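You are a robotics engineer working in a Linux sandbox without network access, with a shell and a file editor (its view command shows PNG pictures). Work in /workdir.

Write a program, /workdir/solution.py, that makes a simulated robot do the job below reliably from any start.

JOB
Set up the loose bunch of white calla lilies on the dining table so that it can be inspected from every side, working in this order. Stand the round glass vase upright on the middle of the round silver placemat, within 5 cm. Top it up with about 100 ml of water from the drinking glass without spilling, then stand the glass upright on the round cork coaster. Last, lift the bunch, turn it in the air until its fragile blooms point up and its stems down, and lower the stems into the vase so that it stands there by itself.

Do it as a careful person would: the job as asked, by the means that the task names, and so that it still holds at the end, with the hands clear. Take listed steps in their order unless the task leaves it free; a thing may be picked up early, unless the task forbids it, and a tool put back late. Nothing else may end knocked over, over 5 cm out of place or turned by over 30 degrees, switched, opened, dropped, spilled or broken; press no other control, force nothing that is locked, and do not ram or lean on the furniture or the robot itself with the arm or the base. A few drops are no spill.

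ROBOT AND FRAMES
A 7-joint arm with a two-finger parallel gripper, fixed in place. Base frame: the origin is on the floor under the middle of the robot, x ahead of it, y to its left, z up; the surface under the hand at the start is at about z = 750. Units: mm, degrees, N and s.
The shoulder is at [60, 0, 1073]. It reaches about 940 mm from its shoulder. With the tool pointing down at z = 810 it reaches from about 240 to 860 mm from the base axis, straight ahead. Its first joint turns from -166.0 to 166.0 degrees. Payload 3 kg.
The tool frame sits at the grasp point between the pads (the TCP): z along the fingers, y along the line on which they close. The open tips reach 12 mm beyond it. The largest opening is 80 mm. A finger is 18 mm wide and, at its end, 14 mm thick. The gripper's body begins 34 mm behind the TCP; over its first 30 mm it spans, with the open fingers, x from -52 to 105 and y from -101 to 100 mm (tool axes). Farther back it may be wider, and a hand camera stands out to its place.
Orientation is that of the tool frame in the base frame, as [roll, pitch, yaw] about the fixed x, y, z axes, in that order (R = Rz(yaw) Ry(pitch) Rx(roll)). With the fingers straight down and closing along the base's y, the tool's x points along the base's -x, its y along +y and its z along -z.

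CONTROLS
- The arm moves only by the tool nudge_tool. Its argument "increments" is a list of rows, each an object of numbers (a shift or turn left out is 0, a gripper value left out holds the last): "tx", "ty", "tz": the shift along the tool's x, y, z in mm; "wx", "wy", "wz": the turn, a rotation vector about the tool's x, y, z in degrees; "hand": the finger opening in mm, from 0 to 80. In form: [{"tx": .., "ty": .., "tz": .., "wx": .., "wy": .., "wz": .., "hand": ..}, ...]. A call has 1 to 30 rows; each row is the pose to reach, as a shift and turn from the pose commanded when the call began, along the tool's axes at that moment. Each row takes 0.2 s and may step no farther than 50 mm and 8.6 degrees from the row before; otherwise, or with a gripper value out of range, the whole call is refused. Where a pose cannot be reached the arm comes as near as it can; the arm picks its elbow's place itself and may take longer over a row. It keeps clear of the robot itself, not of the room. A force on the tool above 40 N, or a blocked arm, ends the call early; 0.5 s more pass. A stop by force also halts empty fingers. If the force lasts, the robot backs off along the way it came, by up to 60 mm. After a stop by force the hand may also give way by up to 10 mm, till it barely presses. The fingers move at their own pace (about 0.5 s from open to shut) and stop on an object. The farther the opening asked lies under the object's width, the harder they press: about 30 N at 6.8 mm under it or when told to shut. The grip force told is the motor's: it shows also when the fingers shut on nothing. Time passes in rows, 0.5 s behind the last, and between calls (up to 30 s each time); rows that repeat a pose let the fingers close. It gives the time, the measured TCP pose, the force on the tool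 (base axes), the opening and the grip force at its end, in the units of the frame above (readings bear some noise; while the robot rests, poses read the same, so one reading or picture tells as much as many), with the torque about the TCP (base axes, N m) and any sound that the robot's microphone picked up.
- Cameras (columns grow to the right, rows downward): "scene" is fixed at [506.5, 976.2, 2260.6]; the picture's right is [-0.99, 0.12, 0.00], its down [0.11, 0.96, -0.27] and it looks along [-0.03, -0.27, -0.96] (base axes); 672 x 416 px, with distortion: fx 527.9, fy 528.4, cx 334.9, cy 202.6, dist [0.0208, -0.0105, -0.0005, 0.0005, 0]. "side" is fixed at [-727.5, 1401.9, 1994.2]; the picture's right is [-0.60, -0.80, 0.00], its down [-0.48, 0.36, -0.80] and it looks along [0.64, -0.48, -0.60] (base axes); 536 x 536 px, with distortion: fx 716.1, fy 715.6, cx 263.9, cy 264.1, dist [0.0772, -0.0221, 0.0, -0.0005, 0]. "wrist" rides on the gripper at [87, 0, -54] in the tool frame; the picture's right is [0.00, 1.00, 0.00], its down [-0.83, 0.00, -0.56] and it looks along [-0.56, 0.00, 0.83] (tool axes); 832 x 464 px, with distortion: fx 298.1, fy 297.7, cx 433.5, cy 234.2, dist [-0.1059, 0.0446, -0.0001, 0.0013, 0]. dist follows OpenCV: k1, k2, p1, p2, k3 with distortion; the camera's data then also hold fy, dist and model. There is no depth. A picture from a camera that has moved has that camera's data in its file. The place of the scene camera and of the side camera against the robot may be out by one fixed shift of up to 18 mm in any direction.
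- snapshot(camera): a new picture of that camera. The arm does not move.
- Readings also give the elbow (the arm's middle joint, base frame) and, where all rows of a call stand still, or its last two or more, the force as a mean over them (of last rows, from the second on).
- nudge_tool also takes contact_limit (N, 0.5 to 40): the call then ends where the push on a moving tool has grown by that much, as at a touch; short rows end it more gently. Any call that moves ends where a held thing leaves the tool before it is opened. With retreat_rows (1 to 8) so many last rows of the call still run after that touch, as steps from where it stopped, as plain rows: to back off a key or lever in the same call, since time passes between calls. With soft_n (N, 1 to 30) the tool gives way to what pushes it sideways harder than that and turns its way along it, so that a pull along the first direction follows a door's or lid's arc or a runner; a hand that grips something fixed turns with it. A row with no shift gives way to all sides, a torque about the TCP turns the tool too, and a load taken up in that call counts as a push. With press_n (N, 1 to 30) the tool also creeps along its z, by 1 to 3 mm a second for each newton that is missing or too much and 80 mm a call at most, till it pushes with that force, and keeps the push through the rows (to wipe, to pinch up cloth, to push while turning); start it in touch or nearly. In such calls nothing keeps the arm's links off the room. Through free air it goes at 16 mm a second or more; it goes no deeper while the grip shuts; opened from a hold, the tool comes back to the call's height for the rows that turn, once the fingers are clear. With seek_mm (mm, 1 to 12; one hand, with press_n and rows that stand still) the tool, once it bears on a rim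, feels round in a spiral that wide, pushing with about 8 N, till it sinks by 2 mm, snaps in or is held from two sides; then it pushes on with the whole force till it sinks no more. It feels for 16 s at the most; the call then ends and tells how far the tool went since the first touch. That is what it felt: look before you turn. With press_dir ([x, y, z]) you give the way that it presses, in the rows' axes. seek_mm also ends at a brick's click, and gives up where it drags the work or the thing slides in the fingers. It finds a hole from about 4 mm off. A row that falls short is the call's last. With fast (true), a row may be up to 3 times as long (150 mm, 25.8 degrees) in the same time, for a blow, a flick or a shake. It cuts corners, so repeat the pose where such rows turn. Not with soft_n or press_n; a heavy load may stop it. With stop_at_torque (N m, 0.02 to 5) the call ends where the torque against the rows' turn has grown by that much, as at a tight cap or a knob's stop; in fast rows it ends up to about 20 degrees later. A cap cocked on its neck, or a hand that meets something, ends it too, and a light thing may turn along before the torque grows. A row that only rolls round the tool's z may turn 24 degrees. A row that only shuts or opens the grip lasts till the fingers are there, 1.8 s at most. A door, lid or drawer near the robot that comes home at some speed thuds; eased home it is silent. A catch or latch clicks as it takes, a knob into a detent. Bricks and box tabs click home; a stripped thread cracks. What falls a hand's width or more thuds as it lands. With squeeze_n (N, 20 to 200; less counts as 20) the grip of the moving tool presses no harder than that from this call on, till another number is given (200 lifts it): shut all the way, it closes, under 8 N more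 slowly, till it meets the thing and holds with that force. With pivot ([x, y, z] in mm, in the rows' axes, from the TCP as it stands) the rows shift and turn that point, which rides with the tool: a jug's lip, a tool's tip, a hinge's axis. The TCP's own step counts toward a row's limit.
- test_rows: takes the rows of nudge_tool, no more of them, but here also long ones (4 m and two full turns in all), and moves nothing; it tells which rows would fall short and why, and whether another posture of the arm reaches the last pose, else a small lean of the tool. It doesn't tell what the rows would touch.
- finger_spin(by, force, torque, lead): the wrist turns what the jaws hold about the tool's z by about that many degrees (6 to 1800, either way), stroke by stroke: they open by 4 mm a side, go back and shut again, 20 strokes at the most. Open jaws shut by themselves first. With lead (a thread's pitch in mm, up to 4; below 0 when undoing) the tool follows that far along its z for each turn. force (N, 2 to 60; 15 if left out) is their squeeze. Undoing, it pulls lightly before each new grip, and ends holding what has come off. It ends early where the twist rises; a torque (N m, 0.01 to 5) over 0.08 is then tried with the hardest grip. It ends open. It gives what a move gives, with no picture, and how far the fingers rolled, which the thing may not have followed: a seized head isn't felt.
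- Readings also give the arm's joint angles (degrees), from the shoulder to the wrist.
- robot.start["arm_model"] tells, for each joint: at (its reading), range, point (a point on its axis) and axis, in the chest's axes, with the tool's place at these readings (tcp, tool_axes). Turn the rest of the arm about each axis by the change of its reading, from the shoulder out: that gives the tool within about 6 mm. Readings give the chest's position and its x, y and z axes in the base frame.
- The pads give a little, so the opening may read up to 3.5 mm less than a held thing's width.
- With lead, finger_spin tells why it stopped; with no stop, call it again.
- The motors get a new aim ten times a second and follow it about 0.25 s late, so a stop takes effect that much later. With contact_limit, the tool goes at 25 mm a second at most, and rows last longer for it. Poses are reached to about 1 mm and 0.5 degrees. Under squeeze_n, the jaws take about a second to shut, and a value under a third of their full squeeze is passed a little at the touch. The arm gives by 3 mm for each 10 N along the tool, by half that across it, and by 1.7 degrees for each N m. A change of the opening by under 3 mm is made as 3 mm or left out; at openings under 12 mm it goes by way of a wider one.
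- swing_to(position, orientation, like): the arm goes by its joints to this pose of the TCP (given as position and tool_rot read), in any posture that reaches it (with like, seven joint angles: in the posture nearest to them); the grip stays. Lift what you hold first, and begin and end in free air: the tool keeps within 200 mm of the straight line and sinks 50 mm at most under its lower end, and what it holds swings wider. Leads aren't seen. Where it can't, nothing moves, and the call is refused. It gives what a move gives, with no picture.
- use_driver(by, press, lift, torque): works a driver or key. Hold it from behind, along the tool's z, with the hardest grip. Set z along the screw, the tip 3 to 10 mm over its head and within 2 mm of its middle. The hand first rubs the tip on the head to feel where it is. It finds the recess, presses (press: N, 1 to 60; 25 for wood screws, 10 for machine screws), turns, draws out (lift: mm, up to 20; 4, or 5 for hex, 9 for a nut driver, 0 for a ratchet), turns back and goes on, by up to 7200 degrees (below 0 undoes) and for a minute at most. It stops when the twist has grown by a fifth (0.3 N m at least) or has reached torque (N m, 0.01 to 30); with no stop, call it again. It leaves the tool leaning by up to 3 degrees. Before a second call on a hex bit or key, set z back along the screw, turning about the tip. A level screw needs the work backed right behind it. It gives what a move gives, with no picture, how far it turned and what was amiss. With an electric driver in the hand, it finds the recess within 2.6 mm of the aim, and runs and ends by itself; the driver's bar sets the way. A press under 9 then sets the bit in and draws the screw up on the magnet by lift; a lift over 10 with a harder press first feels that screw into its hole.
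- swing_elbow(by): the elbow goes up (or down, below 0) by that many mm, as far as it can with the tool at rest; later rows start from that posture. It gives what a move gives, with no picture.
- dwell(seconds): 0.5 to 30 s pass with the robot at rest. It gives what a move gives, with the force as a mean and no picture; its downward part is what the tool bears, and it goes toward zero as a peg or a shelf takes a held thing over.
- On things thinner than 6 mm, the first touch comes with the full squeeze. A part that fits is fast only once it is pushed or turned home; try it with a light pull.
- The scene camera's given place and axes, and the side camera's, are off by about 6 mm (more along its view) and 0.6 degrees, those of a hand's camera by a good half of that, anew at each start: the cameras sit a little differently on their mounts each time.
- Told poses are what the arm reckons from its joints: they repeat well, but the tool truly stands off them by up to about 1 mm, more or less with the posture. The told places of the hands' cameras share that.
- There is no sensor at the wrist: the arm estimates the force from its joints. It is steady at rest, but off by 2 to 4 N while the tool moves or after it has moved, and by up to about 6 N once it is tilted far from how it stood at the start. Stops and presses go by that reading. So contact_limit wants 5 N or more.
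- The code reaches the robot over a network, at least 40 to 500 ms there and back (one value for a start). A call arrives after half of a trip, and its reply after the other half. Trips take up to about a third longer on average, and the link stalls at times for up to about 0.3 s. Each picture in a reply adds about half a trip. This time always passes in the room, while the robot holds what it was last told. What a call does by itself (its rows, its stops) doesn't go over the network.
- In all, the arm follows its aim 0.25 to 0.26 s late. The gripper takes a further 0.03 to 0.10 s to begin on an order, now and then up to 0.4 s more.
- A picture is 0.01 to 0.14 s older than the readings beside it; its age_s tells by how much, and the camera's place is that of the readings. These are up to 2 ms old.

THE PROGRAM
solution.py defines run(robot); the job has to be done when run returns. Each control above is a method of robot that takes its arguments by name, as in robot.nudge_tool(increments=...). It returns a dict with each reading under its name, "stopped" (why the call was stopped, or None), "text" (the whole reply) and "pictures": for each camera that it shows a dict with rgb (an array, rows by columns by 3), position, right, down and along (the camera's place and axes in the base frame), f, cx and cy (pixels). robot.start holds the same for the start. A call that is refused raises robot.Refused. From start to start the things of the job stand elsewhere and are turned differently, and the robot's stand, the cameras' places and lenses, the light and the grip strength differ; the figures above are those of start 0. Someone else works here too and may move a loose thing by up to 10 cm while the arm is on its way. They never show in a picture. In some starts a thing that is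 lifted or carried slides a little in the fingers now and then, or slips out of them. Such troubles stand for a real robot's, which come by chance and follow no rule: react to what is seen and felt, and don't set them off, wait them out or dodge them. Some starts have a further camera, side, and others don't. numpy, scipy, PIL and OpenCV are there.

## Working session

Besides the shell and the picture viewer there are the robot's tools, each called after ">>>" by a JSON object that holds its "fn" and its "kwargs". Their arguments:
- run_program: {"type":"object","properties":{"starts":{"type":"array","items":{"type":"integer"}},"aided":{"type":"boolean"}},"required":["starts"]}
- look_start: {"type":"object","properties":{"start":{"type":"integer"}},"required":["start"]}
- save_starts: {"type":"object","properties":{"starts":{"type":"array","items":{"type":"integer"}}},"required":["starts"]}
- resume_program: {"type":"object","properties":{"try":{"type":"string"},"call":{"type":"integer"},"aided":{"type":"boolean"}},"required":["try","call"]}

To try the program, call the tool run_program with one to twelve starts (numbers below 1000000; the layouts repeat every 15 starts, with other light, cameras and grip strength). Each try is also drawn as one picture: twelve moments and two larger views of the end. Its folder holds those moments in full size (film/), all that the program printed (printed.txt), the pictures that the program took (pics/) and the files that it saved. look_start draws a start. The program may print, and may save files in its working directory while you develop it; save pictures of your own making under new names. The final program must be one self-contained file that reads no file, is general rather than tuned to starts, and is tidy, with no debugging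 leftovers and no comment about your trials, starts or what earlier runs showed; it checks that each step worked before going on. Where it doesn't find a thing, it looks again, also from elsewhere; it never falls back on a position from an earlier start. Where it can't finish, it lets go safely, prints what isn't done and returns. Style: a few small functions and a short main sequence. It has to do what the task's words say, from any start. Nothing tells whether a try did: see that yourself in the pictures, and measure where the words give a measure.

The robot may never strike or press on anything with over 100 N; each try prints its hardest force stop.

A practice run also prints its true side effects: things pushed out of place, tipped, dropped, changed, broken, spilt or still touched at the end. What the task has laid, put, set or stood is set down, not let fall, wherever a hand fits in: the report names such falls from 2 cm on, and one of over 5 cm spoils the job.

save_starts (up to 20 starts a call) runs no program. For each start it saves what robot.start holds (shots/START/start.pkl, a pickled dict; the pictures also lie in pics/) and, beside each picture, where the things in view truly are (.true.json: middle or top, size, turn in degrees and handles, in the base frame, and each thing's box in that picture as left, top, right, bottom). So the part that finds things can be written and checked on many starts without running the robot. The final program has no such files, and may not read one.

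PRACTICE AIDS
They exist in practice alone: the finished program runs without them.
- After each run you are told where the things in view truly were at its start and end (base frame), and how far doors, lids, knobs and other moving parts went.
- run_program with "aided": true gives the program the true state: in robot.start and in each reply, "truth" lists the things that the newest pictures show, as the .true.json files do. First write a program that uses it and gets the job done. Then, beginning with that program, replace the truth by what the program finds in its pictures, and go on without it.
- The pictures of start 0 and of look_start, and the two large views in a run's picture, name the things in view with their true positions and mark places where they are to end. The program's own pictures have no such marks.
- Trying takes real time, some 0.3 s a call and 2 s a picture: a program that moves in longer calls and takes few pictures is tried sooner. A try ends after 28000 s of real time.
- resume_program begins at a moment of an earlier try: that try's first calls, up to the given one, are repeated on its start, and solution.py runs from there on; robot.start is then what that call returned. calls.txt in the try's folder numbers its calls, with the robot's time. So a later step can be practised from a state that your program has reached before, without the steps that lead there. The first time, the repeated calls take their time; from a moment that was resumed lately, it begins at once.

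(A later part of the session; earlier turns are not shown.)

```bash
cd /workdir; cat src/d_finders.py src/e_arm.py
```

```text
# ---------------------------------------------------------------- finding things
# Each like_ function tells, for many poses, how much a view looks as if the thing were there (up to about 1).
# With slack, in mm, it is content with poses that far off.

def on_rings(view, poses, blur, radii, height, n):
    """The colours on circles about a thing's axis, and whether all of them are in the picture."""
    colours = np.array([sample(view.colour(blur), view.project(placed(poses, ring(radius, height, n)))) for radius in radii])
    return np.moveaxis(colours, -1, 0), (colours[..., 0] > 2).all(0)


def like_mat(view, poses, slack):
    """A disc that is lighter than the table."""
    (light, _, _), seen = on_rings(view, poses, 2, (110, 186 - slack, 198 + slack), MAT_TOP, 32)
    return (seen * np.clip((light[:2].min(0) - light[2]) / 0.8, -0.4, 1)).mean(1)


def like_coaster(view, poses, slack):
    """An orange disc."""
    (light, over_red, over_blue), seen = on_rings(view, poses, 1, (25, 47 - slack, 53 + slack), COASTER_TOP - 1, 20)
    orange = np.clip(np.minimum(over_blue - over_red, 2.2 * over_blue) / 0.45, 0, 1) * np.clip((light - 4.1) / 0.6, 0, 1)
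    return (seen * (orange[:2].min(0) - orange[2])).mean(1)


def like_vase(view, poses, slack):
    """A bright rim."""
    radii = VASE_RIM + np.array([0, -1, 1]) * (6 + slack / 2)
    (light, _, _), seen = on_rings(view, poses, 0.7 + slack / 4, radii, VASE_TOP - 2.5, 32)
    return (seen * np.clip((light[0] - light[1:].max(0)) / 0.35, -0.6, 1)).mean(1)


def like_glass(view, poses, slack):
    """The edges of rim, foot and sides."""
    rim, foot = (view.along_edges(placed(poses, ring(*circle, 24)), 1 + slack / 3).mean(1) for circle in ((35.3, GLASS_TOP), (31.5, 2)))
    across = facing(poses, bearing(spot(poses) - spot(view.pose)))
    sides = (view.along_edges(placed(across, between(np.array([0, 31.7 * s, 5]), [0, 35.7 * s, 105], 8)), 1 + slack / 3) for s in (1, -1))
    return 0.45 * rim + 0.2 * foot + 0.175 * sum(side[:, 1:-1].mean(1) for side in sides)


def like_held_glass(view, poses, slack):
    """The two edges of the rim, from close by."""
    radii = [35.1] if slack else [34.2, 36]
    return np.mean([view.along_edges(placed(poses, ring(r, GLASS_TOP, 72)), 1.2 + slack).mean(1) for r in radii], 0)


@lru_cache(12)
def plant_colours(view):
    """How much each pixel looks like stem, and like bloom. Glare may be bloom; a wide area of its colour is a wall."""
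    _, over_red, over_blue = np.moveaxis(view.colour(1.2), -1, 0)
    cream = np.maximum(over_blue - 0.02, np.where(blurred(view.rgb, 1.2).max(2) > 245, np.float32(0.012), np.float32(-1)))
    plant = np.clip(np.minimum(over_red + 0.09, cream) / 0.04, -1, 1)
    green = np.clip(np.minimum(over_red - 0.22, over_blue - 0.25) / 0.08, -1, 1)
    stem, bloom = view.flattened(plant + 2 * green), view.flattened(np.minimum(plant, 0.3 - 0.7 * green))
    return np.dstack([stem, bloom - (bloom != 0) * np.maximum(blurred(bloom, 30), 0) ** 2])


def draw_bunch(view, pose):
    """Where the view would show stem, and where bloom."""
    pieces, drawing = placed(pose, PIECES), np.zeros(plant_colours(view).shape, np.uint8)
    corners, rays = np.int32(8 * view.flat(pieces)), pieces - spot(view.pose)
    ahead = (rays @ view.pose[:3, 2]).max(1) > 5
    for k in np.argsort(-norm(rays, axis=2).mean(1)):
        if ahead[k]:
            cv2.fillConvexPoly(drawing, cv2.convexHull(corners[k]), (1, 0) if k < 40 else (0, 1), shift=3)
    return drawing


def like_bunch(view, poses, slack):
    """Cream blooms on green stems: with slack at a few points, without it all over."""
    colours = plant_colours(view)
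    if slack:
        blooms, stems, around = (sample(colours, view.flat(placed(poses, points))) for points in (
            bloom_points([0.9], [0.7], 1), FLOWERS[:, :2].reshape(-1, 3), ring(270, 200, 16)))
        return 0.6 * blooms[..., 1].mean(1) + 0.2 * np.maximum(stems[..., 0], 0).mean(1) - 0.4 * np.maximum(around[..., 1], 0).mean(1)
    area = np.count_nonzero(colours * draw_bunch(view, poses[len(poses) // 2]))
    return np.array([np.vdot(colours, draw_bunch(view, pose)) for pose in poses]) / (area + 1500)


# For each thing: how it looks, the steps to search in (x, y and perhaps the turn), and the likeness that is enough.
LOOKS = {'mat': (like_mat, [16, 16], 0.4), 'coaster': (like_coaster, [10, 10], 0.3), 'vase': (like_vase, [5, 5], 0.42),
         'glass': (like_glass, [5, 5], 0.41), 'bunch': (like_bunch, [24, 24, 15], 0.45)}


def moved(pose, changes):
    """The pose shifted along x and y, and turned about z, x and y, as far as the changes go."""
    x, y, yaw, roll, pitch = np.pad(changes, [(0, 0), (0, 5 - changes.shape[1])]).T
    return frame(spot(pose) + np.c_[x, y, 0 * x], spin(0, roll) @ spin(1, pitch) @ spin(2, yaw) @ pose[:3, :3])


def refine(name, views, pose, reach=0, step=None):
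    """The pose close by that fits all views best, and its likeness in the two that show it best."""
    like, coarse, _ = LOOKS[name]
    step, reach = np.array(step or coarse) / 4, 0 if name == 'bunch' else reach
    change, _ = best_fit(lambda changes: sum(like(view, moved(pose, changes), 0) for view in views), 0 * step, reach, step)
    poses = moved(pose, change[None])
    return poses[0], np.sort([like(view, poses, 0)[0] for view in views])[-2:].mean()


def locate(name, views, near, reach, avoid=()):
    """The likeliest pose of a standing thing that is within reach of a pose and not at those to avoid, and its likeness."""
    like, step, _ = LOOKS[name]
    poses = moved(near, grid(0, [reach, reach, 180][:len(step)], step))
    poses = poses[np.all([apart(poses, near) < reach + 1, *(apart(poses, other) > 75 for other in avoid)], 0)]
    scores = np.sort([in_parts(lambda part: like(view, part, 0.6 * step[0]), poses) for view in views], 0)[-2:].mean(0)
    best = peaks(poses, scores, lambda pose: (apart(poses, pose) < 3 * step[0]) & (poses[:, :3, 0] @ pose[:3, 0] > 0.8))
    return max((refine(name, views, pose, step[0]) for pose in best), key=lambda found: found[1])


def grip_on_glass(view, tool, grip):
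    """The grip that the view shows on the glass, which may have slid or swung round the pads since it had that one."""
    def grips(rims):
        return frame(UP * GLASS_TOP, tool_axes(0, rims[:, 3])) @ frame(-rims[:, :3])

    def score(rims, slack=0):
        scores, between_pads = np.full(len(rims), -1.), (np.abs(spot(grips(rims)) - [-3, 0, 78]) < [12, 3.5, 26]).all(1)
        if between_pads.any():
            scores[between_pads] = like_held_glass(view, tool @ inv(grips(rims[between_pads])), slack)
        return scores

    last = np.r_[placed(inv(grip), UP[None] * GLASS_TOP)[0], -np.degrees(np.arcsin(grip[2, 2]))]
    rims = grid([28, last[1], 0, 12], [32, 0, 44, 28], [1, 1, 1, 4])
    others = peaks(rims, in_parts(lambda part: score(part, 2.3), rims), lambda rim: norm(rims[:, :3] - rim[:3], axis=1) < 4)
    near, *far = (best_fit(score, rim, [1.4, 0.75, 1.4, 3], [0.7, 0.75, 0.7, 1.5], 2) for rim in [last, *others])
    rim, likeness = max(far, key=lambda fit: fit[1])
    rim, likeness = (rim, likeness) if likeness > near[1] + 0.05 else near
    return grips(rim[None])[0] if likeness > 0.33 else grip


def grip_on_bunch(view, tool, grip):
    """The grip that the view shows on the bunch. Since it had that one it may have swung and slid down, or worse."""
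    def slid_down(changes):
        return frame(np.maximum(changes[:, 3:], 0) * (UP - grip[2, 1] * grip[:3, 1])) @ grip @ frame(0 * UP, turn(changes[:, :3]))

    def anyhow(changes):
        return grip @ frame(changes[:, 3:], turn(changes[:, :3]))

    def fit(grips, *search):
        change, likeness = best_fit(lambda c: like_bunch(view, tool @ inv(grips(c)), 0) - 0.002 * np.abs(c[:, 3:]).sum(1), *search, 2)
        return likeness, grips(change[None])[0]

    likeness, found = fit(slid_down, [0, 16, 0, 12], [0, 40, 0, 12], [4, 4, 4, 4])
    if likeness < 0.6:
        other = fit(anyhow, 0, [24, 24, 24, 0, 0, 0], [8, 8, 8, 4, 4, 4])
        likeness, found = other if other[0] > likeness + 0.05 else (likeness, found)
    return found if likeness > 0.25 else grip


def water_level(view, glass):
    """The height of the water's edge in the glass, or None. Lower edges are its floor, seen through the water."""
    levels = np.arange(4, 95, 0.5)
    loops = placed(glass, levels[:, None] * UP)[:, None] + ring(glass_bore(levels), 0 * levels, 72)
    edge = np.max([view.along_edges(loops + shift @ glass[:3, :3].T, 1).mean(1) for shift in grid(0, [1.4, 0.7, 0], 0.7)], 0)
    return max(levels[(edge > 0.38) & (edge == ndimage.maximum_filter1d(edge, 9))], default=None)


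class Clutter:
    """Whatever else the scene camera shows on the table, taken to be about as high as it is wide and to lean out a little."""
    CELL, REACH = 5, 1100

    def __init__(self, view, q, things):
        seen_mat, _ = locate('mat', [view], things['mat'], 40)
        view.pose = frame(spot(things['mat']) - spot(seen_mat)) @ view.pose
        light, _, over_blue = np.moveaxis(view.colour(1), -1, 0)
        table = np.median(sample(light.copy(), view.project(placed(things['mat'], ring(240, 0)))))
        other = np.uint8((light > table + 0.55) & ((over_blue < 0.06) | (view.rgb.min(2) > 240)))
        known = [(arm_balls(q), RADII + 55), (placed(tool_pose(q), HAND), 65), (between(SHOULDER, SHOULDER - 320 * UP, 6), 150),
                 (placed(things['mat'], ring(MAT_RADIUS - 100, 0)), 115), (spot(things['coaster'])[None], COASTER_RADIUS + 25)]
        for points, radii in known + [(placed(things[name], outline), 50) for name, outline in OUTLINES.items()]:
            for centre, radius in zip(view.project(points), radii * view.focus[0] / norm(points - spot(view.pose), axis=1)):
                cv2.circle(other, centre.astype(int).tolist(), int(radius), 0, -1)
        side = 2 * self.REACH // self.CELL + 1
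        cells = grid([*SHOULDER[:2], TABLE], [self.REACH, self.REACH, 0], self.CELL).reshape(side, side, 3)
        taken = sample(other, np.clip(view.project(cells), 0, np.array(other.shape[::-1]) - 1)) > 0
        taken = ndimage.binary_opening(ndimage.binary_fill_holes(ndimage.binary_closing(taken, iterations=4)), iterations=2)
        blobs, count = ndimage.label(taken)
        inside = self.CELL * ndimage.distance_transform_edt(taken)
        outside, nearest = ndimage.distance_transform_edt(~taken, self.CELL, return_indices=True)
        heights = np.minimum(3 * ndimage.maximum(inside, blobs, np.arange(count + 1)), 250)
        self.map = np.dstack([outside - inside, heights[blobs[tuple(nearest)]]])

    def __call__(self, points):
        """The distance from points to it; below zero inside."""
        index = np.clip(np.rint((points - SHOULDER + self.REACH) / self.CELL).astype(int), 0, len(self.map) - 1)
        aside, height = np.moveaxis(self.map[index[..., 0], index[..., 1]], -1, 0)
        up = points[..., 2] - TABLE
        return np.maximum(aside - 0.2 * np.minimum(up, height), 2 * (up - height))


# ---------------------------------------------------------------- the robot

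class Arm:
    """The robot's controls, in terms of poses."""

    def __init__(self, robot):
        self.robot, self.state = robot, robot.start
        self.tints, self.mount_errors = {}, []

    @property
    def pose(self):
        return frame(self.state['position'], Rotation.from_euler('xyz', self.state['tool_rot'], degrees=True).as_matrix())

    @property
    def joints(self):
        return np.array(self.state['joint angles'], float)

    @property
    def gap(self):
        return self.state['finger_gap']

    def call(self, control, **arguments):
        try:
            self.state = getattr(self.robot, control)(**arguments)
        except self.robot.Refused as refusal:
            raise Trouble(f'{control} was refused: {refusal}')

    def follow(self, path, **options):
        """Runs through the poses; tells why it was stopped, if it was."""
        for first in range(0, len(path), 30):
            rows = [np.r_[spot(T), turn_of(T[:3, :3])].tolist() for T in inv(self.pose) @ np.array(path[first:first + 30])]
            self.call('nudge_tool', increments=[dict(zip(('tx', 'ty', 'tz', 'wx', 'wy', 'wz'), row)) for row in rows], **options)
            if self.state['stopped']:
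                return self.state['stopped']

    def move(self, *way, step=20, slack=8, **options):
        for goal in way:
            stopped = self.follow(leg(self.pose, goal, step, eased=True), **options)
            if stopped or norm(spot(self.pose) - spot(goal)) > slack:
                raise Trouble(stopped or 'the hand fell short')

    def grip(self, gap):
        if abs(gap - self.gap) > 1.5:
            self.call('nudge_tool', increments=[{'hand': float(gap)}] * 3)

    def swing(self, *stops):
        """Goes straight through the joint angles, in parts short enough to be foreseeable."""
        legs = zip([self.joints, *stops], stops)
        for part in np.vstack([between(a, b, 2 + int(np.abs(b - a).max() / 45))[1:] for a, b in legs]):
            T = tool_pose(part)
            angles = Rotation.from_matrix(T[:3, :3]).as_euler('xyz', degrees=True)
            self.call('swing_to', position=spot(T).tolist(), orientation=angles.tolist(), like=part.tolist())
            if self.state['stopped']:
                raise Trouble(self.state['stopped'])

    def look(self, camera='wrist'):
        picture = self.robot.snapshot(camera=camera)['pictures'][camera]
        if camera not in self.tints:
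            self.tints[camera] = tint_of(picture)
        if camera != 'wrist':
            return View(picture, self.tints[camera])
        if self.gap > 79 and len(self.mount_errors) < 5:
            self.mount_errors.append(mount_error(picture))
        return View(picture, self.tints[camera], np.median(self.mount_errors or [0 * UP], 0), placed(self.pose, fingers(self.gap)))
```

```bash
cd /workdir; cat src/f_room.py src/g_look.py
```

```text
# ---------------------------------------------------------------- free space

def together(*clearances):
    """A little under the least of several clearances, so that each of them counts."""
    return sum(np.maximum(c, 0.) ** -2 for c in clearances) ** -0.5


class Room:
    """Where the things are, and how much room a movement has among them."""

    def __init__(self, ahead, things=(), clutter=()):
        self.ahead, self.things, self.clutter = unit(ahead * [1, 1, 0]), dict(things), list(clutter)
        self.views = {}

    def __getitem__(self, name):
        return self.things[name]

    def but(self, **things):
        """The room with things at other poses, or with None gone."""
        return Room(self.ahead, {**self.things, **things}, self.clutter)

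    def standing(self, name, pose):
        """The pose at the height of what the thing stands on there."""
        under = {'mat': (MAT_RADIUS, MAT_TOP), 'coaster': (COASTER_RADIUS, COASTER_TOP)} if name in OUTLINES else {}
        tops = [top for other, (radius, top) in under.items() if other in self.things and apart(pose, self[other]) < radius]
        return raised(pose, TABLE + max(tops, default=0) - pose[2, 3])

    def free(self, points, radii=0., spare=()):
        """The room round balls at these points, as far as it is known."""
        distances = [to_post(points, MAST, 30, 2000), 360 + (points - SHOULDER) @ self.ahead]
        distances += [to_thing(name, pose, points) for name, pose in self.things.items()
                      if name in OUTLINES and name not in spare and pose is not None]
        if not self.clutter:
            distances.append(points[..., 2] - TABLE - 310)
        return np.min(distances, 0) - radii

    def to_clutter(self, points, radii=0.):
        """The least room between balls at these points and the clutter, whose shape is a guess."""
        return (np.min([points[..., 2], *(distance(points) for distance in self.clutter)], 0) - radii).min(-1)

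    def for_arm(self, q):
        """In each posture, the arm's room to things, to the table, to itself and to its joints' ends."""
        balls = arm_balls(q)
        return np.array([self.free(balls, RADII).min(-1), (balls[..., 2] - TABLE - RADII).min(-1),
                         (to_post(balls[..., 9:, :], SHOULDER, 105, 80) - RADII[9:]).min(-1),
                         4 * np.minimum(q - LOWEST, HIGHEST - q).min(-1)])

    def for_hand(self, poses, shape, spare=()):
        points = placed(poses, shape)
        return np.minimum(self.free(points, spare=spare), to_post(points, SHOULDER, 105, 80)).min(-1)

    def in_the_air(self, q):
        poses, shape = tool_pose(q), np.vstack([HAND, *fingers(80)])
        guessed = np.minimum(self.to_clutter(arm_balls(q), RADII), self.to_clutter(placed(poses, shape)))
        over_table = placed(poses, shape)[..., 2].min(-1) - TABLE
        return np.min([*self.for_arm(q), self.for_hand(poses, shape), over_table, np.maximum(guessed, 20)], 0)

    def rate(self, starts, way, spare=(), load=None):
        """For each starting posture, the clearance along a way of the tool (zero if barred), and the posture at its end.

        The hand may come near the things in spare; load is the name of what it holds and its grip on that.
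        Clutter bars no way, but one that comes close to it counts for less.
        """
        path, shape = path_along(way), np.vstack([HAND, *fingers(50)])
        if load:
            name, grip = load
            shape, spare = np.vstack([shape, placed(inv(grip), OUTLINES[name])]), (*spare, name)
        clearances = [self.for_hand(path, shape, spare).min()]
        if clearances[0] < 2.5 or not len(starts):
            return np.zeros(len(starts)), starts
        q, miss = track(starts, path)
        clearances += list((self.but(**{name: None}) if load else self).for_arm(q).min(-1))
        if load:
            balls = placed(grip @ inv(path), arm_balls(q))
            clearances.append((to_thing(name, np.eye(4), balls) - RADII).min((1, 2)))
        guessed = np.minimum(self.to_clutter(arm_balls(q), RADII).min(-1), self.to_clutter(placed(path, shape)).min())
        worth = (miss < 3) * (0.12 + 0.88 / (1 + np.exp(-guessed / 15)))
        return worth * together(*(c * (c >= 2.5) for c in clearances)), q[:, -1]


def route(room, start, goal):
    """Postures by which the arm gets to the goal through free air, the higher the less room there is; or None."""
    def high(q, share):
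        return q + share * np.array([0, -10 - q[1], 0, 90 - q[3], 0, 0, 0])

    needed = min(35, room.in_the_air(np.array([start, goal])).min() - 4)
    shares = (0.3, 0.6, 1)
    for detour in [[], *([high((start + goal) / 2, s)] for s in shares), *([high(start, s), high(goal, s)] for s in shares)]:
        stops = [start, *detour, goal]
        if room.in_the_air(np.vstack([between(a, b, 25) for a, b in zip(stops, stops[1:])])).min() > needed:
            return stops[1:]


def travel(arm, room, options):
    """Takes the arm to the best of the options (clearance, posture, plan) that it can get to; gives the plan."""
    def merit(option):
        return np.log(min(option[0], 40)) - np.abs(option[1] - arm.joints).max() / 900

    for _, q, plan in sorted((option for option in options if option[0] > 0), key=merit, reverse=True)[:30]:
        stops = route(room, arm.joints, q)
        if stops:
            arm.swing(*stops)
            return plan
    raise Trouble('there is no clear way')


def ways_in(room, name, way_out, most=6):
    """The best postures for a grip on a thing: their clearances, the postures at the grip and those above."""
    starts = postures(way_out[0], 3)
    clearances, above = room.rate(starts, way_out, spare=[name])
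    chosen = []
    for k in np.argsort(-clearances):
        if clearances[k] > 0 and len(chosen) < most and all(np.abs(starts[k] - starts[j]).max() > 20 for j in chosen):
            chosen.append(k)
    return clearances[chosen], starts[chosen], above[chosen]


def best_carry(room, starts, start, goal, load):
    """A low way for the load between two poses, wide or a little higher if the straight one has little room.

    Gives for each starting posture the clearance and the posture at the end, then the load's poses.
    """
    halfway = frame((spot(start) + spot(goal)) / 2, turn(turn_of(goal[:3, :3] @ start[:3, :3].T) / 2) @ start[:3, :3])
    aside = np.cross(UP, unit(spot(goal) - spot(start)))
    ways = [[start, goal]] + [[start, frame(aside * by) @ halfway, goal] for by in (-70, 70, -140, 140, -210, 210)]
    best = None
    for way in map(np.array, ways + [[start, raised(start, 28), raised(goal, 28), goal]]):
        clearances, ends = room.rate(starts, way @ load[1], load=load)
        if best is None or clearances.max() > 1.25 * best[0].max():
            best = clearances, ends, way
        if best[0].max() > 10:
            break
    return best


def best_of(options, ample):
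    """Of options (clearance for each posture, plan), tried until one is ample: the best clearances and the best plan."""
    clearances, best = -1, None
    for option, plan in options:
        best = plan if option.max() > np.max(clearances) else best
        clearances = np.maximum(clearances, option)
        if clearances.max() > ample:
            break
    return clearances, best


def outward(pose):
    """The pose turned away from the shoulder."""
    return facing(pose, bearing(spot(pose) - SHOULDER))


# ---------------------------------------------------------------- looking

WORTH_SEEING = {'mat': ring(120, 0, 3), 'coaster': ring(0, 0, 2), 'vase': ring(0, 100, 2), 'glass': ring(0, 80, 2),
                'bunch': np.vstack([ring(0, 30, 2), ring(130, 240, 4)])}


def look_down_on(arm, room, targets, earlier=()):
    """Takes a wrist picture of these points from above, from another place than the earlier views."""
    rng = np.random.default_rng(len(earlier) + int(arm.state['time']))
    around = np.r_[bearing(targets.mean(0) - SHOULDER), 0, 0, 100, 0, 90, -40]
    q = np.vstack([arm.joints + rng.normal(size=(30000, 7)) * [25, 25, 10, 25, 25, 30, 50],
                   around + rng.normal(size=(60000, 7)) * [20, 35, 10, 35, 20, 35, 90]])
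    q = q[((q > LOWEST + 10) & (q < HIGHEST - 10)).all(1)]
    eyes = tool_pose(q) @ EYE
    seen = (targets - spot(eyes)[:, None]) @ eyes[:, :3, :3]
    x, y = np.moveaxis(seen[..., :2] / np.maximum(seen[..., 2:], 1), -1, 0)
    unseen = np.maximum(np.abs(x) - 0.9, 0) + np.maximum(np.abs(y + 0.22) - 0.3, 0)
    rays = spot(eyes)[:, None] - targets
    cost = (norm(rays, axis=-1) + 0.5 * norm(rays[..., :2], axis=-1) + 1000 * unseen).mean(1)
    cost += 0.7 * np.abs(q - arm.joints).max(1) + 4 * np.maximum(TABLE + 370 - spot(eyes)[:, 2], 0)
    for view in earlier:
        cost += 3 * np.maximum(170 - apart(eyes, view.pose), 0)
    best = np.argsort(cost)[:500]
    best = best[room.in_the_air(q[best]) > 40]
    if 'bunch' in room.things:
        sights = targets + between(0 * rays[best], rays[best], 12)
        cost[best] += 400 * (to_thing('bunch', room['bunch'], sights).min(0) < 40).mean(1)
    for k in best[np.argsort(cost[best])]:
        stops = route(room, arm.joints, q[k])
        if stops:
            arm.swing(*stops)
            return arm.look()
    raise Trouble('there is no place to look from')


def views_of(arm, room, targets, count):
    views = []
    for _ in range(count):
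        views.append(look_down_on(arm, room, targets, views))
    return views


def not_there(room, name):
    """Round things that could be taken for this one."""
    return [room[other] for other in ('vase', 'mat') if other in room.things and name == 'glass']


def search(arm, room, name, by_scene=True):
    """The likeliest place of a thing: where the scene camera shows it, or else wide views round the other things."""
    others = [spot(room[other]) for other in ('coaster', 'vase', 'glass') if other in room.things and other != name]
    among = frame([*np.mean(others or [spot(arm.pose)], 0)[:2], TABLE])
    if by_scene and name != 'glass':
        pose, likeness = locate(name, [arm.look('scene')], among, 750 if others else 1000)
        if likeness > 0.28:
            return pose
    reach = 450 if name == 'glass' else 750
    return locate(name, views_of(arm, room, placed(among, ring(0.7 * reach, 50, 6)), 3), among, reach, not_there(room, name))[0]


def survey(arm, room, *names):
    """Looks from above, from ever new places, until two views agree on where each of the things stands."""
    views, expected = [], {name: room[name] if name in room.things else search(arm, room, name) for name in names}
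    for attempt in range(9):
        if attempt in (3, 6):
            views, expected = [], {name: search(arm, room, name, by_scene=attempt == 3) for name in expected}
        views.append(look_down_on(arm, room, np.vstack([placed(pose, WORTH_SEEING[name]) for name, pose in expected.items()]), views))
        for name in list(expected) if len(views) > 1 else ():
            pose, likeness = locate(name, views, room.standing(name, expected[name]), 140, not_there(room, name))
            if likeness > LOOKS[name][2]:
                room.things[name], _ = refine(name, views, room.standing(name, pose))
                room.views[name] = list(views)
                del expected[name]
        if not expected:
            return
    raise Trouble(f'the {next(iter(expected))} is not to be seen standing anywhere')


def look_again(arm, room, name):
    """Makes sure that a thing is still there, if it is in view, and refines its place."""
    view = arm.look()
    if np.mean(sample(view.flattened(view.colour(1))[..., 0].copy(), view.flat(placed(room[name], OUTLINES[name]))) > 0) > 0.25:
        pose, likeness = refine(name, [view], room[name], 20)
        if likeness < 0.75 * LOOKS[name][2] or apart(pose, room[name]) > 20 or pose[:3, 0] @ room[name][:3, 0] < 0.985:
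            raise Trouble(f'the {name} is no longer where it was')
        room.views[name] = room.views[name][-2:] + [view]
        room.things[name], _ = refine(name, room.views[name], pose)


def first_survey(arm, room):
    """Finds all things of the job, and the clutter round them."""
    scenes = [(arm.look('scene'), arm.joints)]
    survey(arm, room, 'mat', 'coaster', 'vase')
    room.ahead = unit((spot(room['vase']) - SHOULDER) * [1, 1, 0])
    survey(arm, room, 'bunch')
    survey(arm, room, 'glass')
    scenes.append((arm.look('scene'), arm.joints))
    room.clutter = [Clutter(view, q, room.things) for view, q in scenes]
```

```bash
cd /workdir; cat src/h_hold.py src/i_steps.py src/j_run.py src/z_log.py
```

```text
# ---------------------------------------------------------------- holding a thing

# For each thing: the opening to come and go with, the one asked for the grip, the range that shows a hold, how far it
# may slide, the degrees by which the fingers have room to rise when it has swung round in them, and how that is seen.
HOLDS = {'vase': (45, 80, (66, 76), 1, 0, None), 'glass': (80, 0, (61, 73), 18, 9, grip_on_glass),
         'bunch': (26, 0, (7, 22), 6.5, 4, grip_on_bunch)}


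class Hold:
    """The hand at a thing. Its way is a list of tool poses in the thing's frame, from the grip outward."""

    def __init__(self, arm, room, name, way):
        self.arm, self.room, self.name, self.way = arm, room, name, way
        self.open, self.shut, self.gaps, self.slack, self.play, self.find_grip = HOLDS[name]
        self.grip, self.trail, self.way_out, self.view = way[0], [], [arm.pose], None

    @property
    def pose(self):
        return self.arm.pose @ inv(self.grip)

    def take(self):
        arm, room, name, way = self.arm, self.room, self.name, self.way
        arm.grip(self.open)
        for k in range(len(way) - 1, 0, -1):
            arm.move(room[name] @ way[k], step=20 if k > 2 else 8)
            self.way_out = room[name] @ way[k:]
            look_again(arm, room, name)
        arm.move(room[name] @ way[1])
        arm.move(room[name] @ way[0], step=4, contact_limit=12)
        arm.grip(self.shut)
        self.trail, self.way_out = [room[name]], None
        self.check()

    def check(self):
        """Feels that the thing is still held, and looks whether it sits in the fingers as it did at first."""
        if not self.gaps[0] < self.arm.gap < self.gaps[1]:
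            self.trail = []
            raise Trouble(f'the {self.name} is not in the fingers')
        if self.find_grip:
            self.view = self.arm.look()
            self.grip = self.find_grip(self.view, self.arm.pose, self.grip)

    def tool_for(self, pose):
        """The tool's pose that has the thing there, as upright as the hand has room for.

        A leaning bunch is centred at the rim when over the vase, at its foot when near the table, and else at the fingers.
        """
        swing = turn_of(self.way[0][:3, :3] @ self.grip[:3, :3].T)
        rises = self.grip[2, 2] > self.way[0][2, 2]
        lean = swing * max(0, 1 - (self.play if rises else 25) / (norm(swing) + 1e-9))
        vase, angle, centred = self.room['vase'], np.radians(norm(lean)), 0
        if self.name == 'bunch':
            height = pose[2, 3] - vase[2, 3]
            centred = max(VASE_TOP - height if apart(pose, vase) < VASE_RIM else min(height - 20, self.grip[2, 3]), 0)
        return pose @ frame(UP * (centred + 35 * np.sin(angle)), turn(lean)) @ frame(-UP * centred / np.cos(angle)) @ self.grip

    def bring(self, pose):
        goal = self.tool_for(pose)
        going_down = {'contact_limit': 15} if goal[2, 3] < self.arm.pose[2, 3] - 12 else {}
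        self.arm.move(goal, step=8, **going_down)
        self.check()

    def carry(self, *goals, leg_length=50):
        """Takes the thing through these poses in short legs, as long as it sits well in the fingers."""
        for goal in goals:
            for pose in leg(self.trail[-1], goal, leg_length):
                self.trail.append(pose)
                self.bring(pose)
                if norm(spot(self.grip) - spot(self.way[0])) > self.slack or lean_of(self.tool_for(pose) @ inv(self.grip)) > 14:
                    raise Trouble(f'the {self.name} has slipped in the fingers')

    def go_back(self):
        """Takes the thing back the way it came, to above where it stood."""
        while len(self.trail) > 2:
            self.trail.pop()
            self.bring(self.trail[-1])

    def put_down(self, goal):
        """Lowers the thing until it stands."""
        for pose in leg(raised(goal, self.pose[2, 3] - goal[2, 3]), goal, 36)[:-1]:
            self.trail.append(pose)
            self.bring(pose)
        self.trail.append(goal)
        above = self.tool_for(goal)
        down = raised(above, goal[2, 3] - (above @ inv(self.grip))[2, 3] - 2)
        self.arm.follow(path_along([self.arm.pose, above, down], 2)[1:], contact_limit=12)
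        if self.arm.pose[2, 3] > above[2, 3] + 4:
            self.arm.follow(leg(self.arm.pose, down, 1.5), contact_limit=12)
        if self.arm.pose[2, 3] > above[2, 3] + 18:
            raise Trouble(f'something is in the way of the {self.name}')
        for _ in range(4):
            if self.name == 'bunch' and apart(goal, self.room['vase']) > VASE_RIM and lean_of(self.pose) > 5:
                self.stand_up(goal)
        self.room.things[self.name], self.trail, self.way_out = goal, [], goal @ self.way[1:]

    def stand_up(self, goal):
        """Presses the foot of a leaning thing on the table, draws its top over it, and sets it on the goal again."""
        for _ in range(6):
            tool, pose = self.arm.pose, self.pose
            if lean_of(pose) < 3 or apart(pose, goal) > 90:
                break
            axis = unit(np.cross(pose[:3, 2], UP))
            edge = spot(pose) + 25 * np.cross(pose[:3, 2], axis)
            drawn = edge + turn(min(lean_of(pose), 12) * axis) @ (spot(tool) - edge)
            self.arm.follow(leg(tool, frame(drawn, (goal @ self.way[0])[:3, :3]), 2), press_n=15, press_dir=(-tool[2, :3]).tolist())
            self.check()
        shifted = goal @ inv(self.standing_here()) @ self.arm.pose
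        self.arm.move(raised(self.arm.pose, 12), raised(shifted, 12), step=8)
        self.arm.follow(leg(self.arm.pose, shifted, 2), contact_limit=12)
        self.check()

    def standing_here(self):
        return self.room.standing(self.name, facing(self.pose, bearing(self.pose[:3, 0])))

    def let_go(self):
        """Opens the fingers, withdraws, and rises if there is room. What they hold is first put back, or else down where it is."""
        with suppress(Trouble):
            self.go_back()
        with suppress(Trouble):
            if self.trail:
                self.put_down(self.trail[0] if len(self.trail) < 3 else self.standing_here())
        self.arm.grip(self.open)
        if self.way_out is None:
            self.way_out = self.arm.pose @ inv(self.way[0]) @ self.way[1:]
        self.arm.move(*self.way_out[:-1], step=10, slack=60)
        if self.room.rate(self.arm.joints[None], [self.arm.pose, self.way_out[-1]], spare=[self.name])[0].any():
            self.arm.move(self.way_out[-1], step=10, slack=60)


@contextmanager
def holding(arm, room, name, options):
    """Takes a thing by the best of the options (clearance, posture, (pose, way)), and lets go of it whatever happens."""
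    room.things[name], way = travel(arm, room, options)
    hold = Hold(arm, room, name, way)
    try:
        hold.take()
        yield hold
    finally:
        hold.let_go()


# ---------------------------------------------------------------- the vase

VASE_CARRY = 18


def vase_goal(room):
    """Near the middle of the mat: a little away from the clutter, and from the bunch or else from the limit of the reach."""
    places = frame(spot(room['mat']) + ring(33, MAT_TOP))
    merit = -apart(places, frame(SHOULDER)) if apart(room['mat'], frame(SHOULDER)) > 790 else apart(places, room['bunch'])
    return outward(places[np.argmax(1.7 * merit + room.to_clutter(spot(places)[:, None] + 150 * UP))])


def carry_to_mat(room, starts, vase, grip):
    return best_carry(room, starts, raised(vase, VASE_CARRY), raised(vase_goal(room), VASE_CARRY - MAT_TOP), ('vase', grip))


def plan_vase(room):
    """Ways to take the vase from inside, with the fingers as steep as the reach allows, and to carry it to the mat."""
    vase, options = outward(room['vase']), []
    for dip, rolls in ((90, range(0, 360, 30)), (84, (0, 180)), (77, (0, 180)), (68, (0, 180))):
        for roll in rolls:
            way = frame([[0, 0, 0], [0, 0, 35], [-15, 0, 90], [-50, 0, 170]]) @ frame(UP * (VASE_TOP - 4), tool_axes(0, dip, roll))
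            coming, at_grip, above = ways_in(room, 'vase', vase @ way, most=12)
            if len(coming):
                going, there, _ = carry_to_mat(room, at_grip, vase, way[0])
                leaving, _ = room.rate(there, vase_goal(room) @ way, spare=['vase'])
                options += [(c, q, (vase, way)) for c, q in zip(together(coming, going, leaving), above)]
        if any(option[0] > 8 for option in options):
            break
    return options


def stand_vase_on_mat(arm, room, water):
    with holding(arm, room, 'vase', plan_vase(room)) as hold:
        hold.carry(*carry_to_mat(room, arm.joints[None], room['vase'], hold.grip)[2])
        hold.put_down(vase_goal(room))


# ---------------------------------------------------------------- the glass

GLASS_WAY = frame([[-5, 0, 56], [-60, 0, 67], [-80, 0, 131], [-80, 0, 276]], tool_axes(0, 12))
GLASS_LOAD, GLASS_CARRY = ('glass', GLASS_WAY[0]), 28
LIP = np.array([GLASS_RADIUS, 0, GLASS_TOP])


class Water:
    """The ml that were in the glass at first, and those that have gone into the vase."""
    at_first, poured = None, 0.

    @property
    def enough(self):
        return self.poured > 0.87 * POUR_ML


def pouring(vase, tilt, swerve=0):
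    """The glass's pose at a tilt toward the vase's x axis.

    From 24 degrees on its lip is over the mouth, and it goes round the vase by swerve degrees.
    """
    lip = [-18 - 3.5 * max(24 - tilt, 0), 0, VASE_TOP + 13 + 36 / np.tan(np.radians(max(tilt, 24)))]
    return facing(vase, bearing(vase[:3, 0]) + swerve * np.clip((tilt - 24) / 55, 0, 1)) @ frame(lip, spin(1, tilt)) @ frame(-LIP)


def pours(room, starts, glass):
    """Ways to bring the glass low to the side of the vase and to pour away from the hand."""
    for az in bearing(glass[:3, 0]) + np.array(sorted(range(-120, 121, 15), key=abs)):
        vase = facing(room['vase'], az)
        beside = raised(pouring(vase, 0), vase[2, 3] + GLASS_CARRY - pouring(vase, 0)[2, 3])
        going, there, carry = best_carry(room, starts, raised(glass, GLASS_CARRY), beside, GLASS_LOAD)
        for swerve in (0, -40, 40) if going.any() else (0,):
            tilts = [beside] + [pouring(vase, tilt, swerve) for tilt in (0, 24, 45, 65, 85)]
            tilting, _ = room.rate(there, tilts @ GLASS_WAY[0], spare=['vase'], load=GLASS_LOAD)
            yield together(going, tilting), ([*carry, pouring(vase, 0)], az, swerve)
            if tilting.max() > 12:
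                break


def set_downs(room, starts, glass):
    """Ways to bring the glass to the coaster and to withdraw from it there."""
    for az in bearing(glass[:3, 0]) + np.array(sorted(range(-135, 136, 15), key=abs)):
        goal = raised(facing(room['coaster'], az), COASTER_TOP)
        going, there, carry = best_carry(room, starts, raised(glass, GLASS_CARRY), raised(goal, GLASS_CARRY - 4), GLASS_LOAD)
        leaving, _ = room.but(glass=goal).rate(there, goal @ GLASS_WAY, spare=['glass'])
        yield together(going, leaving), (carry, goal)


def plan_glass(room, water):
    """Ways to take the glass from the side from which the rest can be done."""
    grips = [(glass, *ways_in(room, 'glass', glass @ GLASS_WAY)) for glass in facing(room['glass'], np.arange(0, 360, 15))]
    options = []
    for glass, coming, at_grip, above in sorted(grips, key=lambda grip: -max(grip[1], default=0))[:8]:
        if len(coming):
            errands = [set_downs] if water.enough else [pours, set_downs]
            clearances = together(coming, *(best_of(errand(room, at_grip, glass), 12)[0] for errand in errands))
            options += [(c, q, (glass, GLASS_WAY)) for c, q in zip(clearances, above)]
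    return options


def measure_water(hold):
    """The ml in the glass, looked at from several heights above where it stood."""
    levels = []
    for height in (GLASS_CARRY, GLASS_CARRY - 8, GLASS_CARRY + 10, GLASS_CARRY):
        hold.bring(raised(hold.trail[0], height))
        level = water_level(hold.view, hold.pose)
        agreeing = [other for other in levels if level is not None and abs(other - level) < 3]
        if agreeing:
            return water_up_to(np.mean(agreeing + [level]))
        levels += [] if level is None else [level]


def pour(hold, vase, swerve, now_ml, keep_ml):
    """Tilts the glass over the vase, in stages with a look between them, until keep_ml are left; then rights it."""
    def tilt_through(tilts, pause=0):
        path = path_along([hold.arm.pose] + [pouring(vase, tilt, swerve) @ hold.grip for tilt in tilts], 7)
        stopped = hold.arm.follow([*path[1:], *[path[-1]] * pause])
        hold.check()
        if stopped:
            raise Trouble(stopped)

    first, last = tilt_that_keeps(now_ml) - 8, tilt_that_keeps(keep_ml)
    try:
        tilt_through(np.linspace(0, 24, 16))
        tilt_through(np.linspace(24, first, 20))
        tilt_through(np.linspace(first, last - 5, 22))
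        tilt_through(np.linspace(last - 5, last, 7), pause=12)
        tilt_through([last], pause=8)
    finally:
        if hold.trail:
            tilt_through(np.linspace(lean_of(hold.pose), 0, 8))


def top_up_vase(hold, water):
    arm, room = hold.arm, hold.room
    hold.carry(raised(room['glass'], GLASS_CARRY))
    for _ in range(3):
        now_ml = measure_water(hold)
        if now_ml is not None:
            water.at_first = water.at_first or now_ml
            water.poured = water.at_first - now_ml
        if water.enough:
            return
        clearance, (carry, az, swerve) = best_of(pours(room, arm.joints[None], room['glass']), 12)
        if now_ml is None or clearance == 0:
            raise Trouble('the water is not to be seen' if now_ml is None else 'there is no room to pour')
        hold.carry(*carry[1:])
        look_again(arm, room, 'vase')
        pour(hold, facing(room['vase'], az), swerve, now_ml, water.at_first - POUR_ML)
        water.poured = POUR_ML
        hold.go_back()


def pour_and_put_glass_away(arm, room, water):
    arm.grip(80)
    with holding(arm, room, 'glass', plan_glass(room, water)) as hold:
        if not water.enough:
            top_up_vase(hold, water)
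        clearance, (carry, goal) = best_of(set_downs(room, arm.joints[None], room['glass']), 12)
        if clearance == 0:
            raise Trouble('there is no room to put the glass down')
        hold.carry(*carry)
        hold.put_down(goal)


# ---------------------------------------------------------------- the bunch

OVER_THE_RIM = VASE_TOP + 28
# The bunch can be held, above the height of the vase's rim, by the bare part of either of two outer stems.
# For each grip, in the bunch's axes: the room between hand and blooms; the hand's side, dip and roll; the TCP;
# and the way out from under the blooms, as shifts and turns.
UNDER_THE_BLOOMS = [[28, 12, -5, -2, -4, -7], [74, 16, -8, -2, -10, -13], [135, 5, -2, 1, -17, -17], [210, 4, 48, 0, -17, -25]]
STEM_GRIPS = [
    (12, [18, -14, 21], [47, 39.5, 122], UNDER_THE_BLOOMS),
    (6, [15, -14, 23], [47, 39.5, 122], UNDER_THE_BLOOMS),
    (3, [12, -14, 25], [47, 39.5, 122], UNDER_THE_BLOOMS),
    (12, [75, -14, 20], [-14.5, 52, 122], [[0, 25, 1, 3, 1, 6], [-9, 52, 6, 3, 2, 22], [-38, 87, 7, 9, 2, 38], [-55, 156, 30, 13, 3, 45]]),
    (12, [88, -3, -165], [-15.5, 52, 123], [[-3, 38, 4, 4, -2, 4], [-18, 68, 4, 14, -6, 12], [-30, 92, 4, 20, -14, 21], [-33, 156, 20, 30, -16, 28]]),
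    (5, [26, -3, -163], [47, 40.5, 123], [[25, 10, -3, 3, -12, -5], [57, 23, -3, 5, -19, -3], [100, 28, -2, 9, -26, 2], [165, 47, 25, 8, -24, 3]]),
    (4, [44, -6, -179], [46, 42, 122], [[25, 27, 2, 6, -5, 4], [50, 49, 3, 13, -13, 2], [85, 50, 5, 14, -19, 3], [152, 52, 39, 16, -20, 3]]),
    (4, [127, -6, 171], [-17.5, 49, 123], [[-25, 38, 10, 4, -1, -2], [-40, 70, 11, 7, -2, -2], [-40, 94, 14, 13, -7, -2], [-57, 154, 46, 14, -11, -4]])]


def stem_way(angles, tcp, steps):
    axes = tool_axes(angles[0] + 180, *angles[1:])
    way = [frame(np.add(tcp, step[:3]), turn(step[3:]) @ axes) for step in [[0] * 6] + steps]
    return np.array(way + [raised(way[-1], 200)])


def seatings(room, starts, way):
    """Ways to bring the bunch into the vase, the better the less it is turned, and to withdraw from it there."""
    bunch = room['bunch']
    for yaw in range(-180, 180, 5):
        goal = raised(facing(room['vase'], bearing(bunch[:3, 0]) + yaw), VASE_FLOOR)
        carry = [bunch, raised(bunch, OVER_THE_RIM), raised(goal, OVER_THE_RIM - VASE_FLOOR), goal]
        going, there = room.rate(starts, carry @ way[0], spare=['vase'], load=('bunch', way[0]))
        if going.any():
            rising, staying_low = (room.but(bunch=goal).rate(there, goal @ out, spare=['bunch'])[0] for out in (way, way[:-1]))
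            going = together(going, np.maximum(rising, 0.7 * staying_low))
        yield going * (1 - abs(yaw) / 400), carry


def plan_bunch(room):
    """Ways to take the bunch by a stem from which it can be seated."""
    options = []
    for at_blooms, *grip in STEM_GRIPS:
        way = stem_way(*grip)
        coming, at_grip, above = ways_in(room, 'bunch', room['bunch'] @ way)
        if len(coming):
            clearances = 2 * together(at_blooms, coming, best_of(seatings(room, at_grip, way), 20)[0])
            options += [(c, q, (room['bunch'], way)) for c, q in zip(clearances, above)]
        if any(option[0] > 7 for option in options):
            break
    return options


def set_bunch_in_vase(arm, room, water):
    with holding(arm, room, 'bunch', plan_bunch(room)) as hold:
        clearance, (bunch, lifted, over_vase, goal) = best_of(seatings(room, arm.joints[None], hold.way), 20)
        if clearance == 0:
            raise Trouble('there is no room to seat the bunch')
        hold.carry(raised(bunch, 20), lifted, over_vase, leg_length=110)
        hold.put_down(goal)


# ---------------------------------------------------------------- the job

def bunch_in_vase(room):
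    return apart(room['bunch'], room['vase']) < 55


def take_stock(arm, room):
    """Finds out where everything stands now. The blooms hide the vase once the bunch is in it."""
    if not room.clutter:
        first_survey(arm, room)
    elif bunch_in_vase(room) and stands_in_vase(arm, room):
        survey(arm, room, 'mat', 'coaster', 'glass')
    else:
        survey(arm, room, 'mat', 'coaster', 'vase', 'glass')
        survey(arm, room, 'bunch')


def stands_in_vase(arm, room):
    """Whether the bunch is seen standing where it was seated, upright or leaning on the rim."""
    views = views_of(arm, room, placed(room['bunch'], WORTH_SEEING['bunch']), 2)
    rough, _ = best_fit(lambda changes: sum(like_bunch(view, moved(room['bunch'], changes), 0) for view in views),
                        [0] * 5, [0, 0, 20, 28, 28], [10, 10, 20, 7, 7], 0)
    room.things['bunch'], likeness = refine('bunch', views, moved(room['bunch'], rough[None])[0], step=[20, 20, 16, 16, 16])
    return likeness > 0.35 and bunch_in_vase(room)


def still_to_do(room, water):
    """The parts of the job that are not done, in order, each with the step that does it."""
    known = len(room.things) == len(LOOKS)
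    seated = known and bunch_in_vase(room)
    parts = [('stand the vase on the mat', stand_vase_on_mat, known and apart(room['vase'], room['mat']) < (50 if seated else 45)),
             ('top up the vase', pour_and_put_glass_away, water.enough),
             ('stand the glass on the coaster', pour_and_put_glass_away, known and apart(room['glass'], room['coaster']) < 14),
             ('stand the bunch in the vase', set_bunch_in_vase, seated)]
    return {part: step for part, step, done in parts if not done}


def run(robot):
    warnings.simplefilter('ignore')
    arm, water = Arm(robot), Water()
    room = Room(spot(arm.pose) - SHOULDER)
    arm.look()
    for _ in range(12):
        try:
            take_stock(arm, room)
            steps = list(still_to_do(room, water).values())
            if not steps:
                print(f'Done; {water.poured:.0f} ml went into the vase.')
                return
            steps[0](arm, room, water)
        except Trouble as trouble:
            print(f'Trying again: {trouble}.')
    print('Not done:', ', '.join(still_to_do(room, water)) or 'the last check')


import pickle, time, traceback
NAMES = {'mat': 'round placemat', 'coaster': 'cork coaster', 'vase': 'glass vase', 'glass': 'drinking glass', 'bunch': 'calla lily bunch'}
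LOG, TRUTH, TAG, TRACE, CALLS = [], {}, [''], [], [0]
np.set_printoptions(suppress=True)
def note_truth(truth):
    for t in truth or ():
        for k, n in NAMES.items():
            if t['name'] == n and 'centre' in t: TRUTH[k] = t
def true_pose(name):
    t = TRUTH[name]; T = frame(np.r_[t['centre'][:2], TABLE], spin(2, t['yaw']))
    return T @ frame([13, -1, 0]) if name == 'bunch' else T
def tr(*a): TRACE.append(' '.join(map(str, a)))
class Spy:
    def __init__(self, robot):
        self.r, self.start, self.Refused, self.last = robot, robot.start, robot.Refused, robot.start
        note_truth(robot.start.get('truth'))
    def __getattr__(self, name):
        def call(**kw):
            CALLS[0] += 1; reply = getattr(self.r, name)(**kw); old = dict(TRUTH); note_truth(reply.get('truth'))
            if name == 'snapshot':
                LOG.append(dict(camera=kw['camera'], tag=TAG[0], truth=dict(TRUTH), q=self.last['joint angles'], p=self.last['position'], rot=self.last['tool_rot'], gap=self.last['finger_gap'], time=self.last['time']))
            else:
                self.last = reply
                if reply['stopped']:
                    tr('STOP', TAG[0], reply['time'], reply['stopped'][:90], np.round(reply['position']), reply['force'])
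                    if 'as much as was asked' not in reply['stopped']: print(TRACE[-1])
                if name == 'swing_to' and np.abs(np.subtract(reply['joint angles'], kw['like'])).max() > 6: tr('swing off', np.subtract(reply['joint angles'], kw['like']).round())
            for k in old:
                d = np.subtract(TRUTH[k]['centre'], old[k]['centre'])
                if k != TAG[0] and norm(d) > 3:
                    tr('MOVED', k, d, 'in', TAG[0], 't', self.last['time'], 'tcp', np.round(self.last['position']), 'from', old[k]['centre'], 'yaw', old[k]['yaw'], TRUTH[k]['yaw'], 'pic', len(LOG)); print(TRACE[-1])
            return reply
        return call
def _err(room, n):
    if n not in TRUTH: return '%s %s' % (n[:2], spot(room[n]).round())
    d = spot(room[n]) - spot(true_pose(n))
    return '%s %.0f,%.0f' % (n[:2], d[0], d[1]) + (' %.0f°' % turn_of(room[n][:3, :3] @ true_pose(n)[:3, :3].T)[2] if n == 'bunch' else '')
def _wrap(name, after, owner=None):
    f = getattr(owner, name) if owner else globals()[name]
    def g(*a, **k):
        t = time.process_time(); r = f(*a, **k); after(r, time.process_time() - t, *a); return r
    setattr(owner, name, g) if owner else globals().__setitem__(name, g)
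_wrap('survey', lambda r, t, arm, room, *names: tr('survey t', arm.state['time'], 'pic', len(LOG), *[_err(room, n) for n in names], 'cpu %.0f' % t))
_wrap('locate', lambda r, t, name, views, *a: tr('   locate', name, len(views), spot(r[0]).round(), '%.2f' % r[1]))
_wrap('refine', lambda r, t, name, views, *a: len(views) == 1 and tr('   refine', name, spot(r[0]).round(), '%.2f' % r[1]))
_wrap('look_again', lambda r, t, arm, room, n: tr('  again pic', len(LOG), _err(room, n)))
_wrap('measure_water', lambda r, t, hold: (tr('water', r), WATER.append(r and round(r))))
_wrap('water_level', lambda r, t, *a: tr('   level', r, 'pic', len(LOG)))
_wrap('stands_in_vase', lambda r, t, arm, room: tr('in vase', r, spot(room['bunch']).round(), 'lean %.0f' % np.degrees(np.arccos(room['bunch'][2, 2]))))
_wrap('best_of', lambda r, t, *a: len(r[0]) == 1 and tr('  best_of %.1f cpu %.0f' % (r[0][0], t)))
_wrap('travel', lambda r, t, arm, room, options: tr('travel t', arm.state['time'], 'best %.1f' % max(o[0] for o in options), 'az %.0f' % bearing(r[0][:3, 0]), 'grip', spot(r[1][0]).round(), arm.joints.round()))
_wrap('put_down', lambda r, t, h, goal: tr(h.name, 'put_down t', h.arm.state['time'], 'az %.0f' % bearing(goal[:3, 0]), 'off', (spot(h.arm.pose) - spot(goal @ h.grip)).round(1), h.arm.state['force']), Hold)
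WATER, SLIP = [], {}
def _fingers(r, t, h):
    pose, g, name = h.pose, h.grip, h.name; T = TRUTH.get(name); sw = turn_of((inv(g) @ h.way[0])[:3, :3])
    SLIP[name] = '%.0fmm %.0f°' % (norm(spot(g) - spot(h.way[0])), norm(sw))
    tr('   held', name, 't %.0f' % h.arm.state['time'], 'call', CALLS[0], 'pic', len(LOG), spot(g).round(1), 'swing', sw.round(1), 'tilt %.1f' % np.degrees(np.arccos(min(pose[2, 2], 1))), 'low %.0f' % (pose[2, 3] - TABLE), 'N', h.arm.state['grip_force'],
       *(['| true', T['tilt'], T['foot_top_z'][0] - 750, 'err', (placed(pose, np.array([[0, 0, 55] if name != 'bunch' else [-13, 1, 153]]))[0] - T['centre']).round()] if T and name != 'vase' else []))
_wrap('check', _fingers, Hold)
_holding = holding
def holding(arm, room, name, options):
    TAG[0] = name; return _holding(arm, room, name, options)
_run = run
def run(robot):
    try:
        _run(Spy(robot)); print('water', WATER, 'slip', SLIP, 'pics', len(LOG))
    finally:
        pickle.dump(LOG, open('log.pkl', 'wb')); open('trace.txt', 'w').write('\n'.join(TRACE) + '\n')
```

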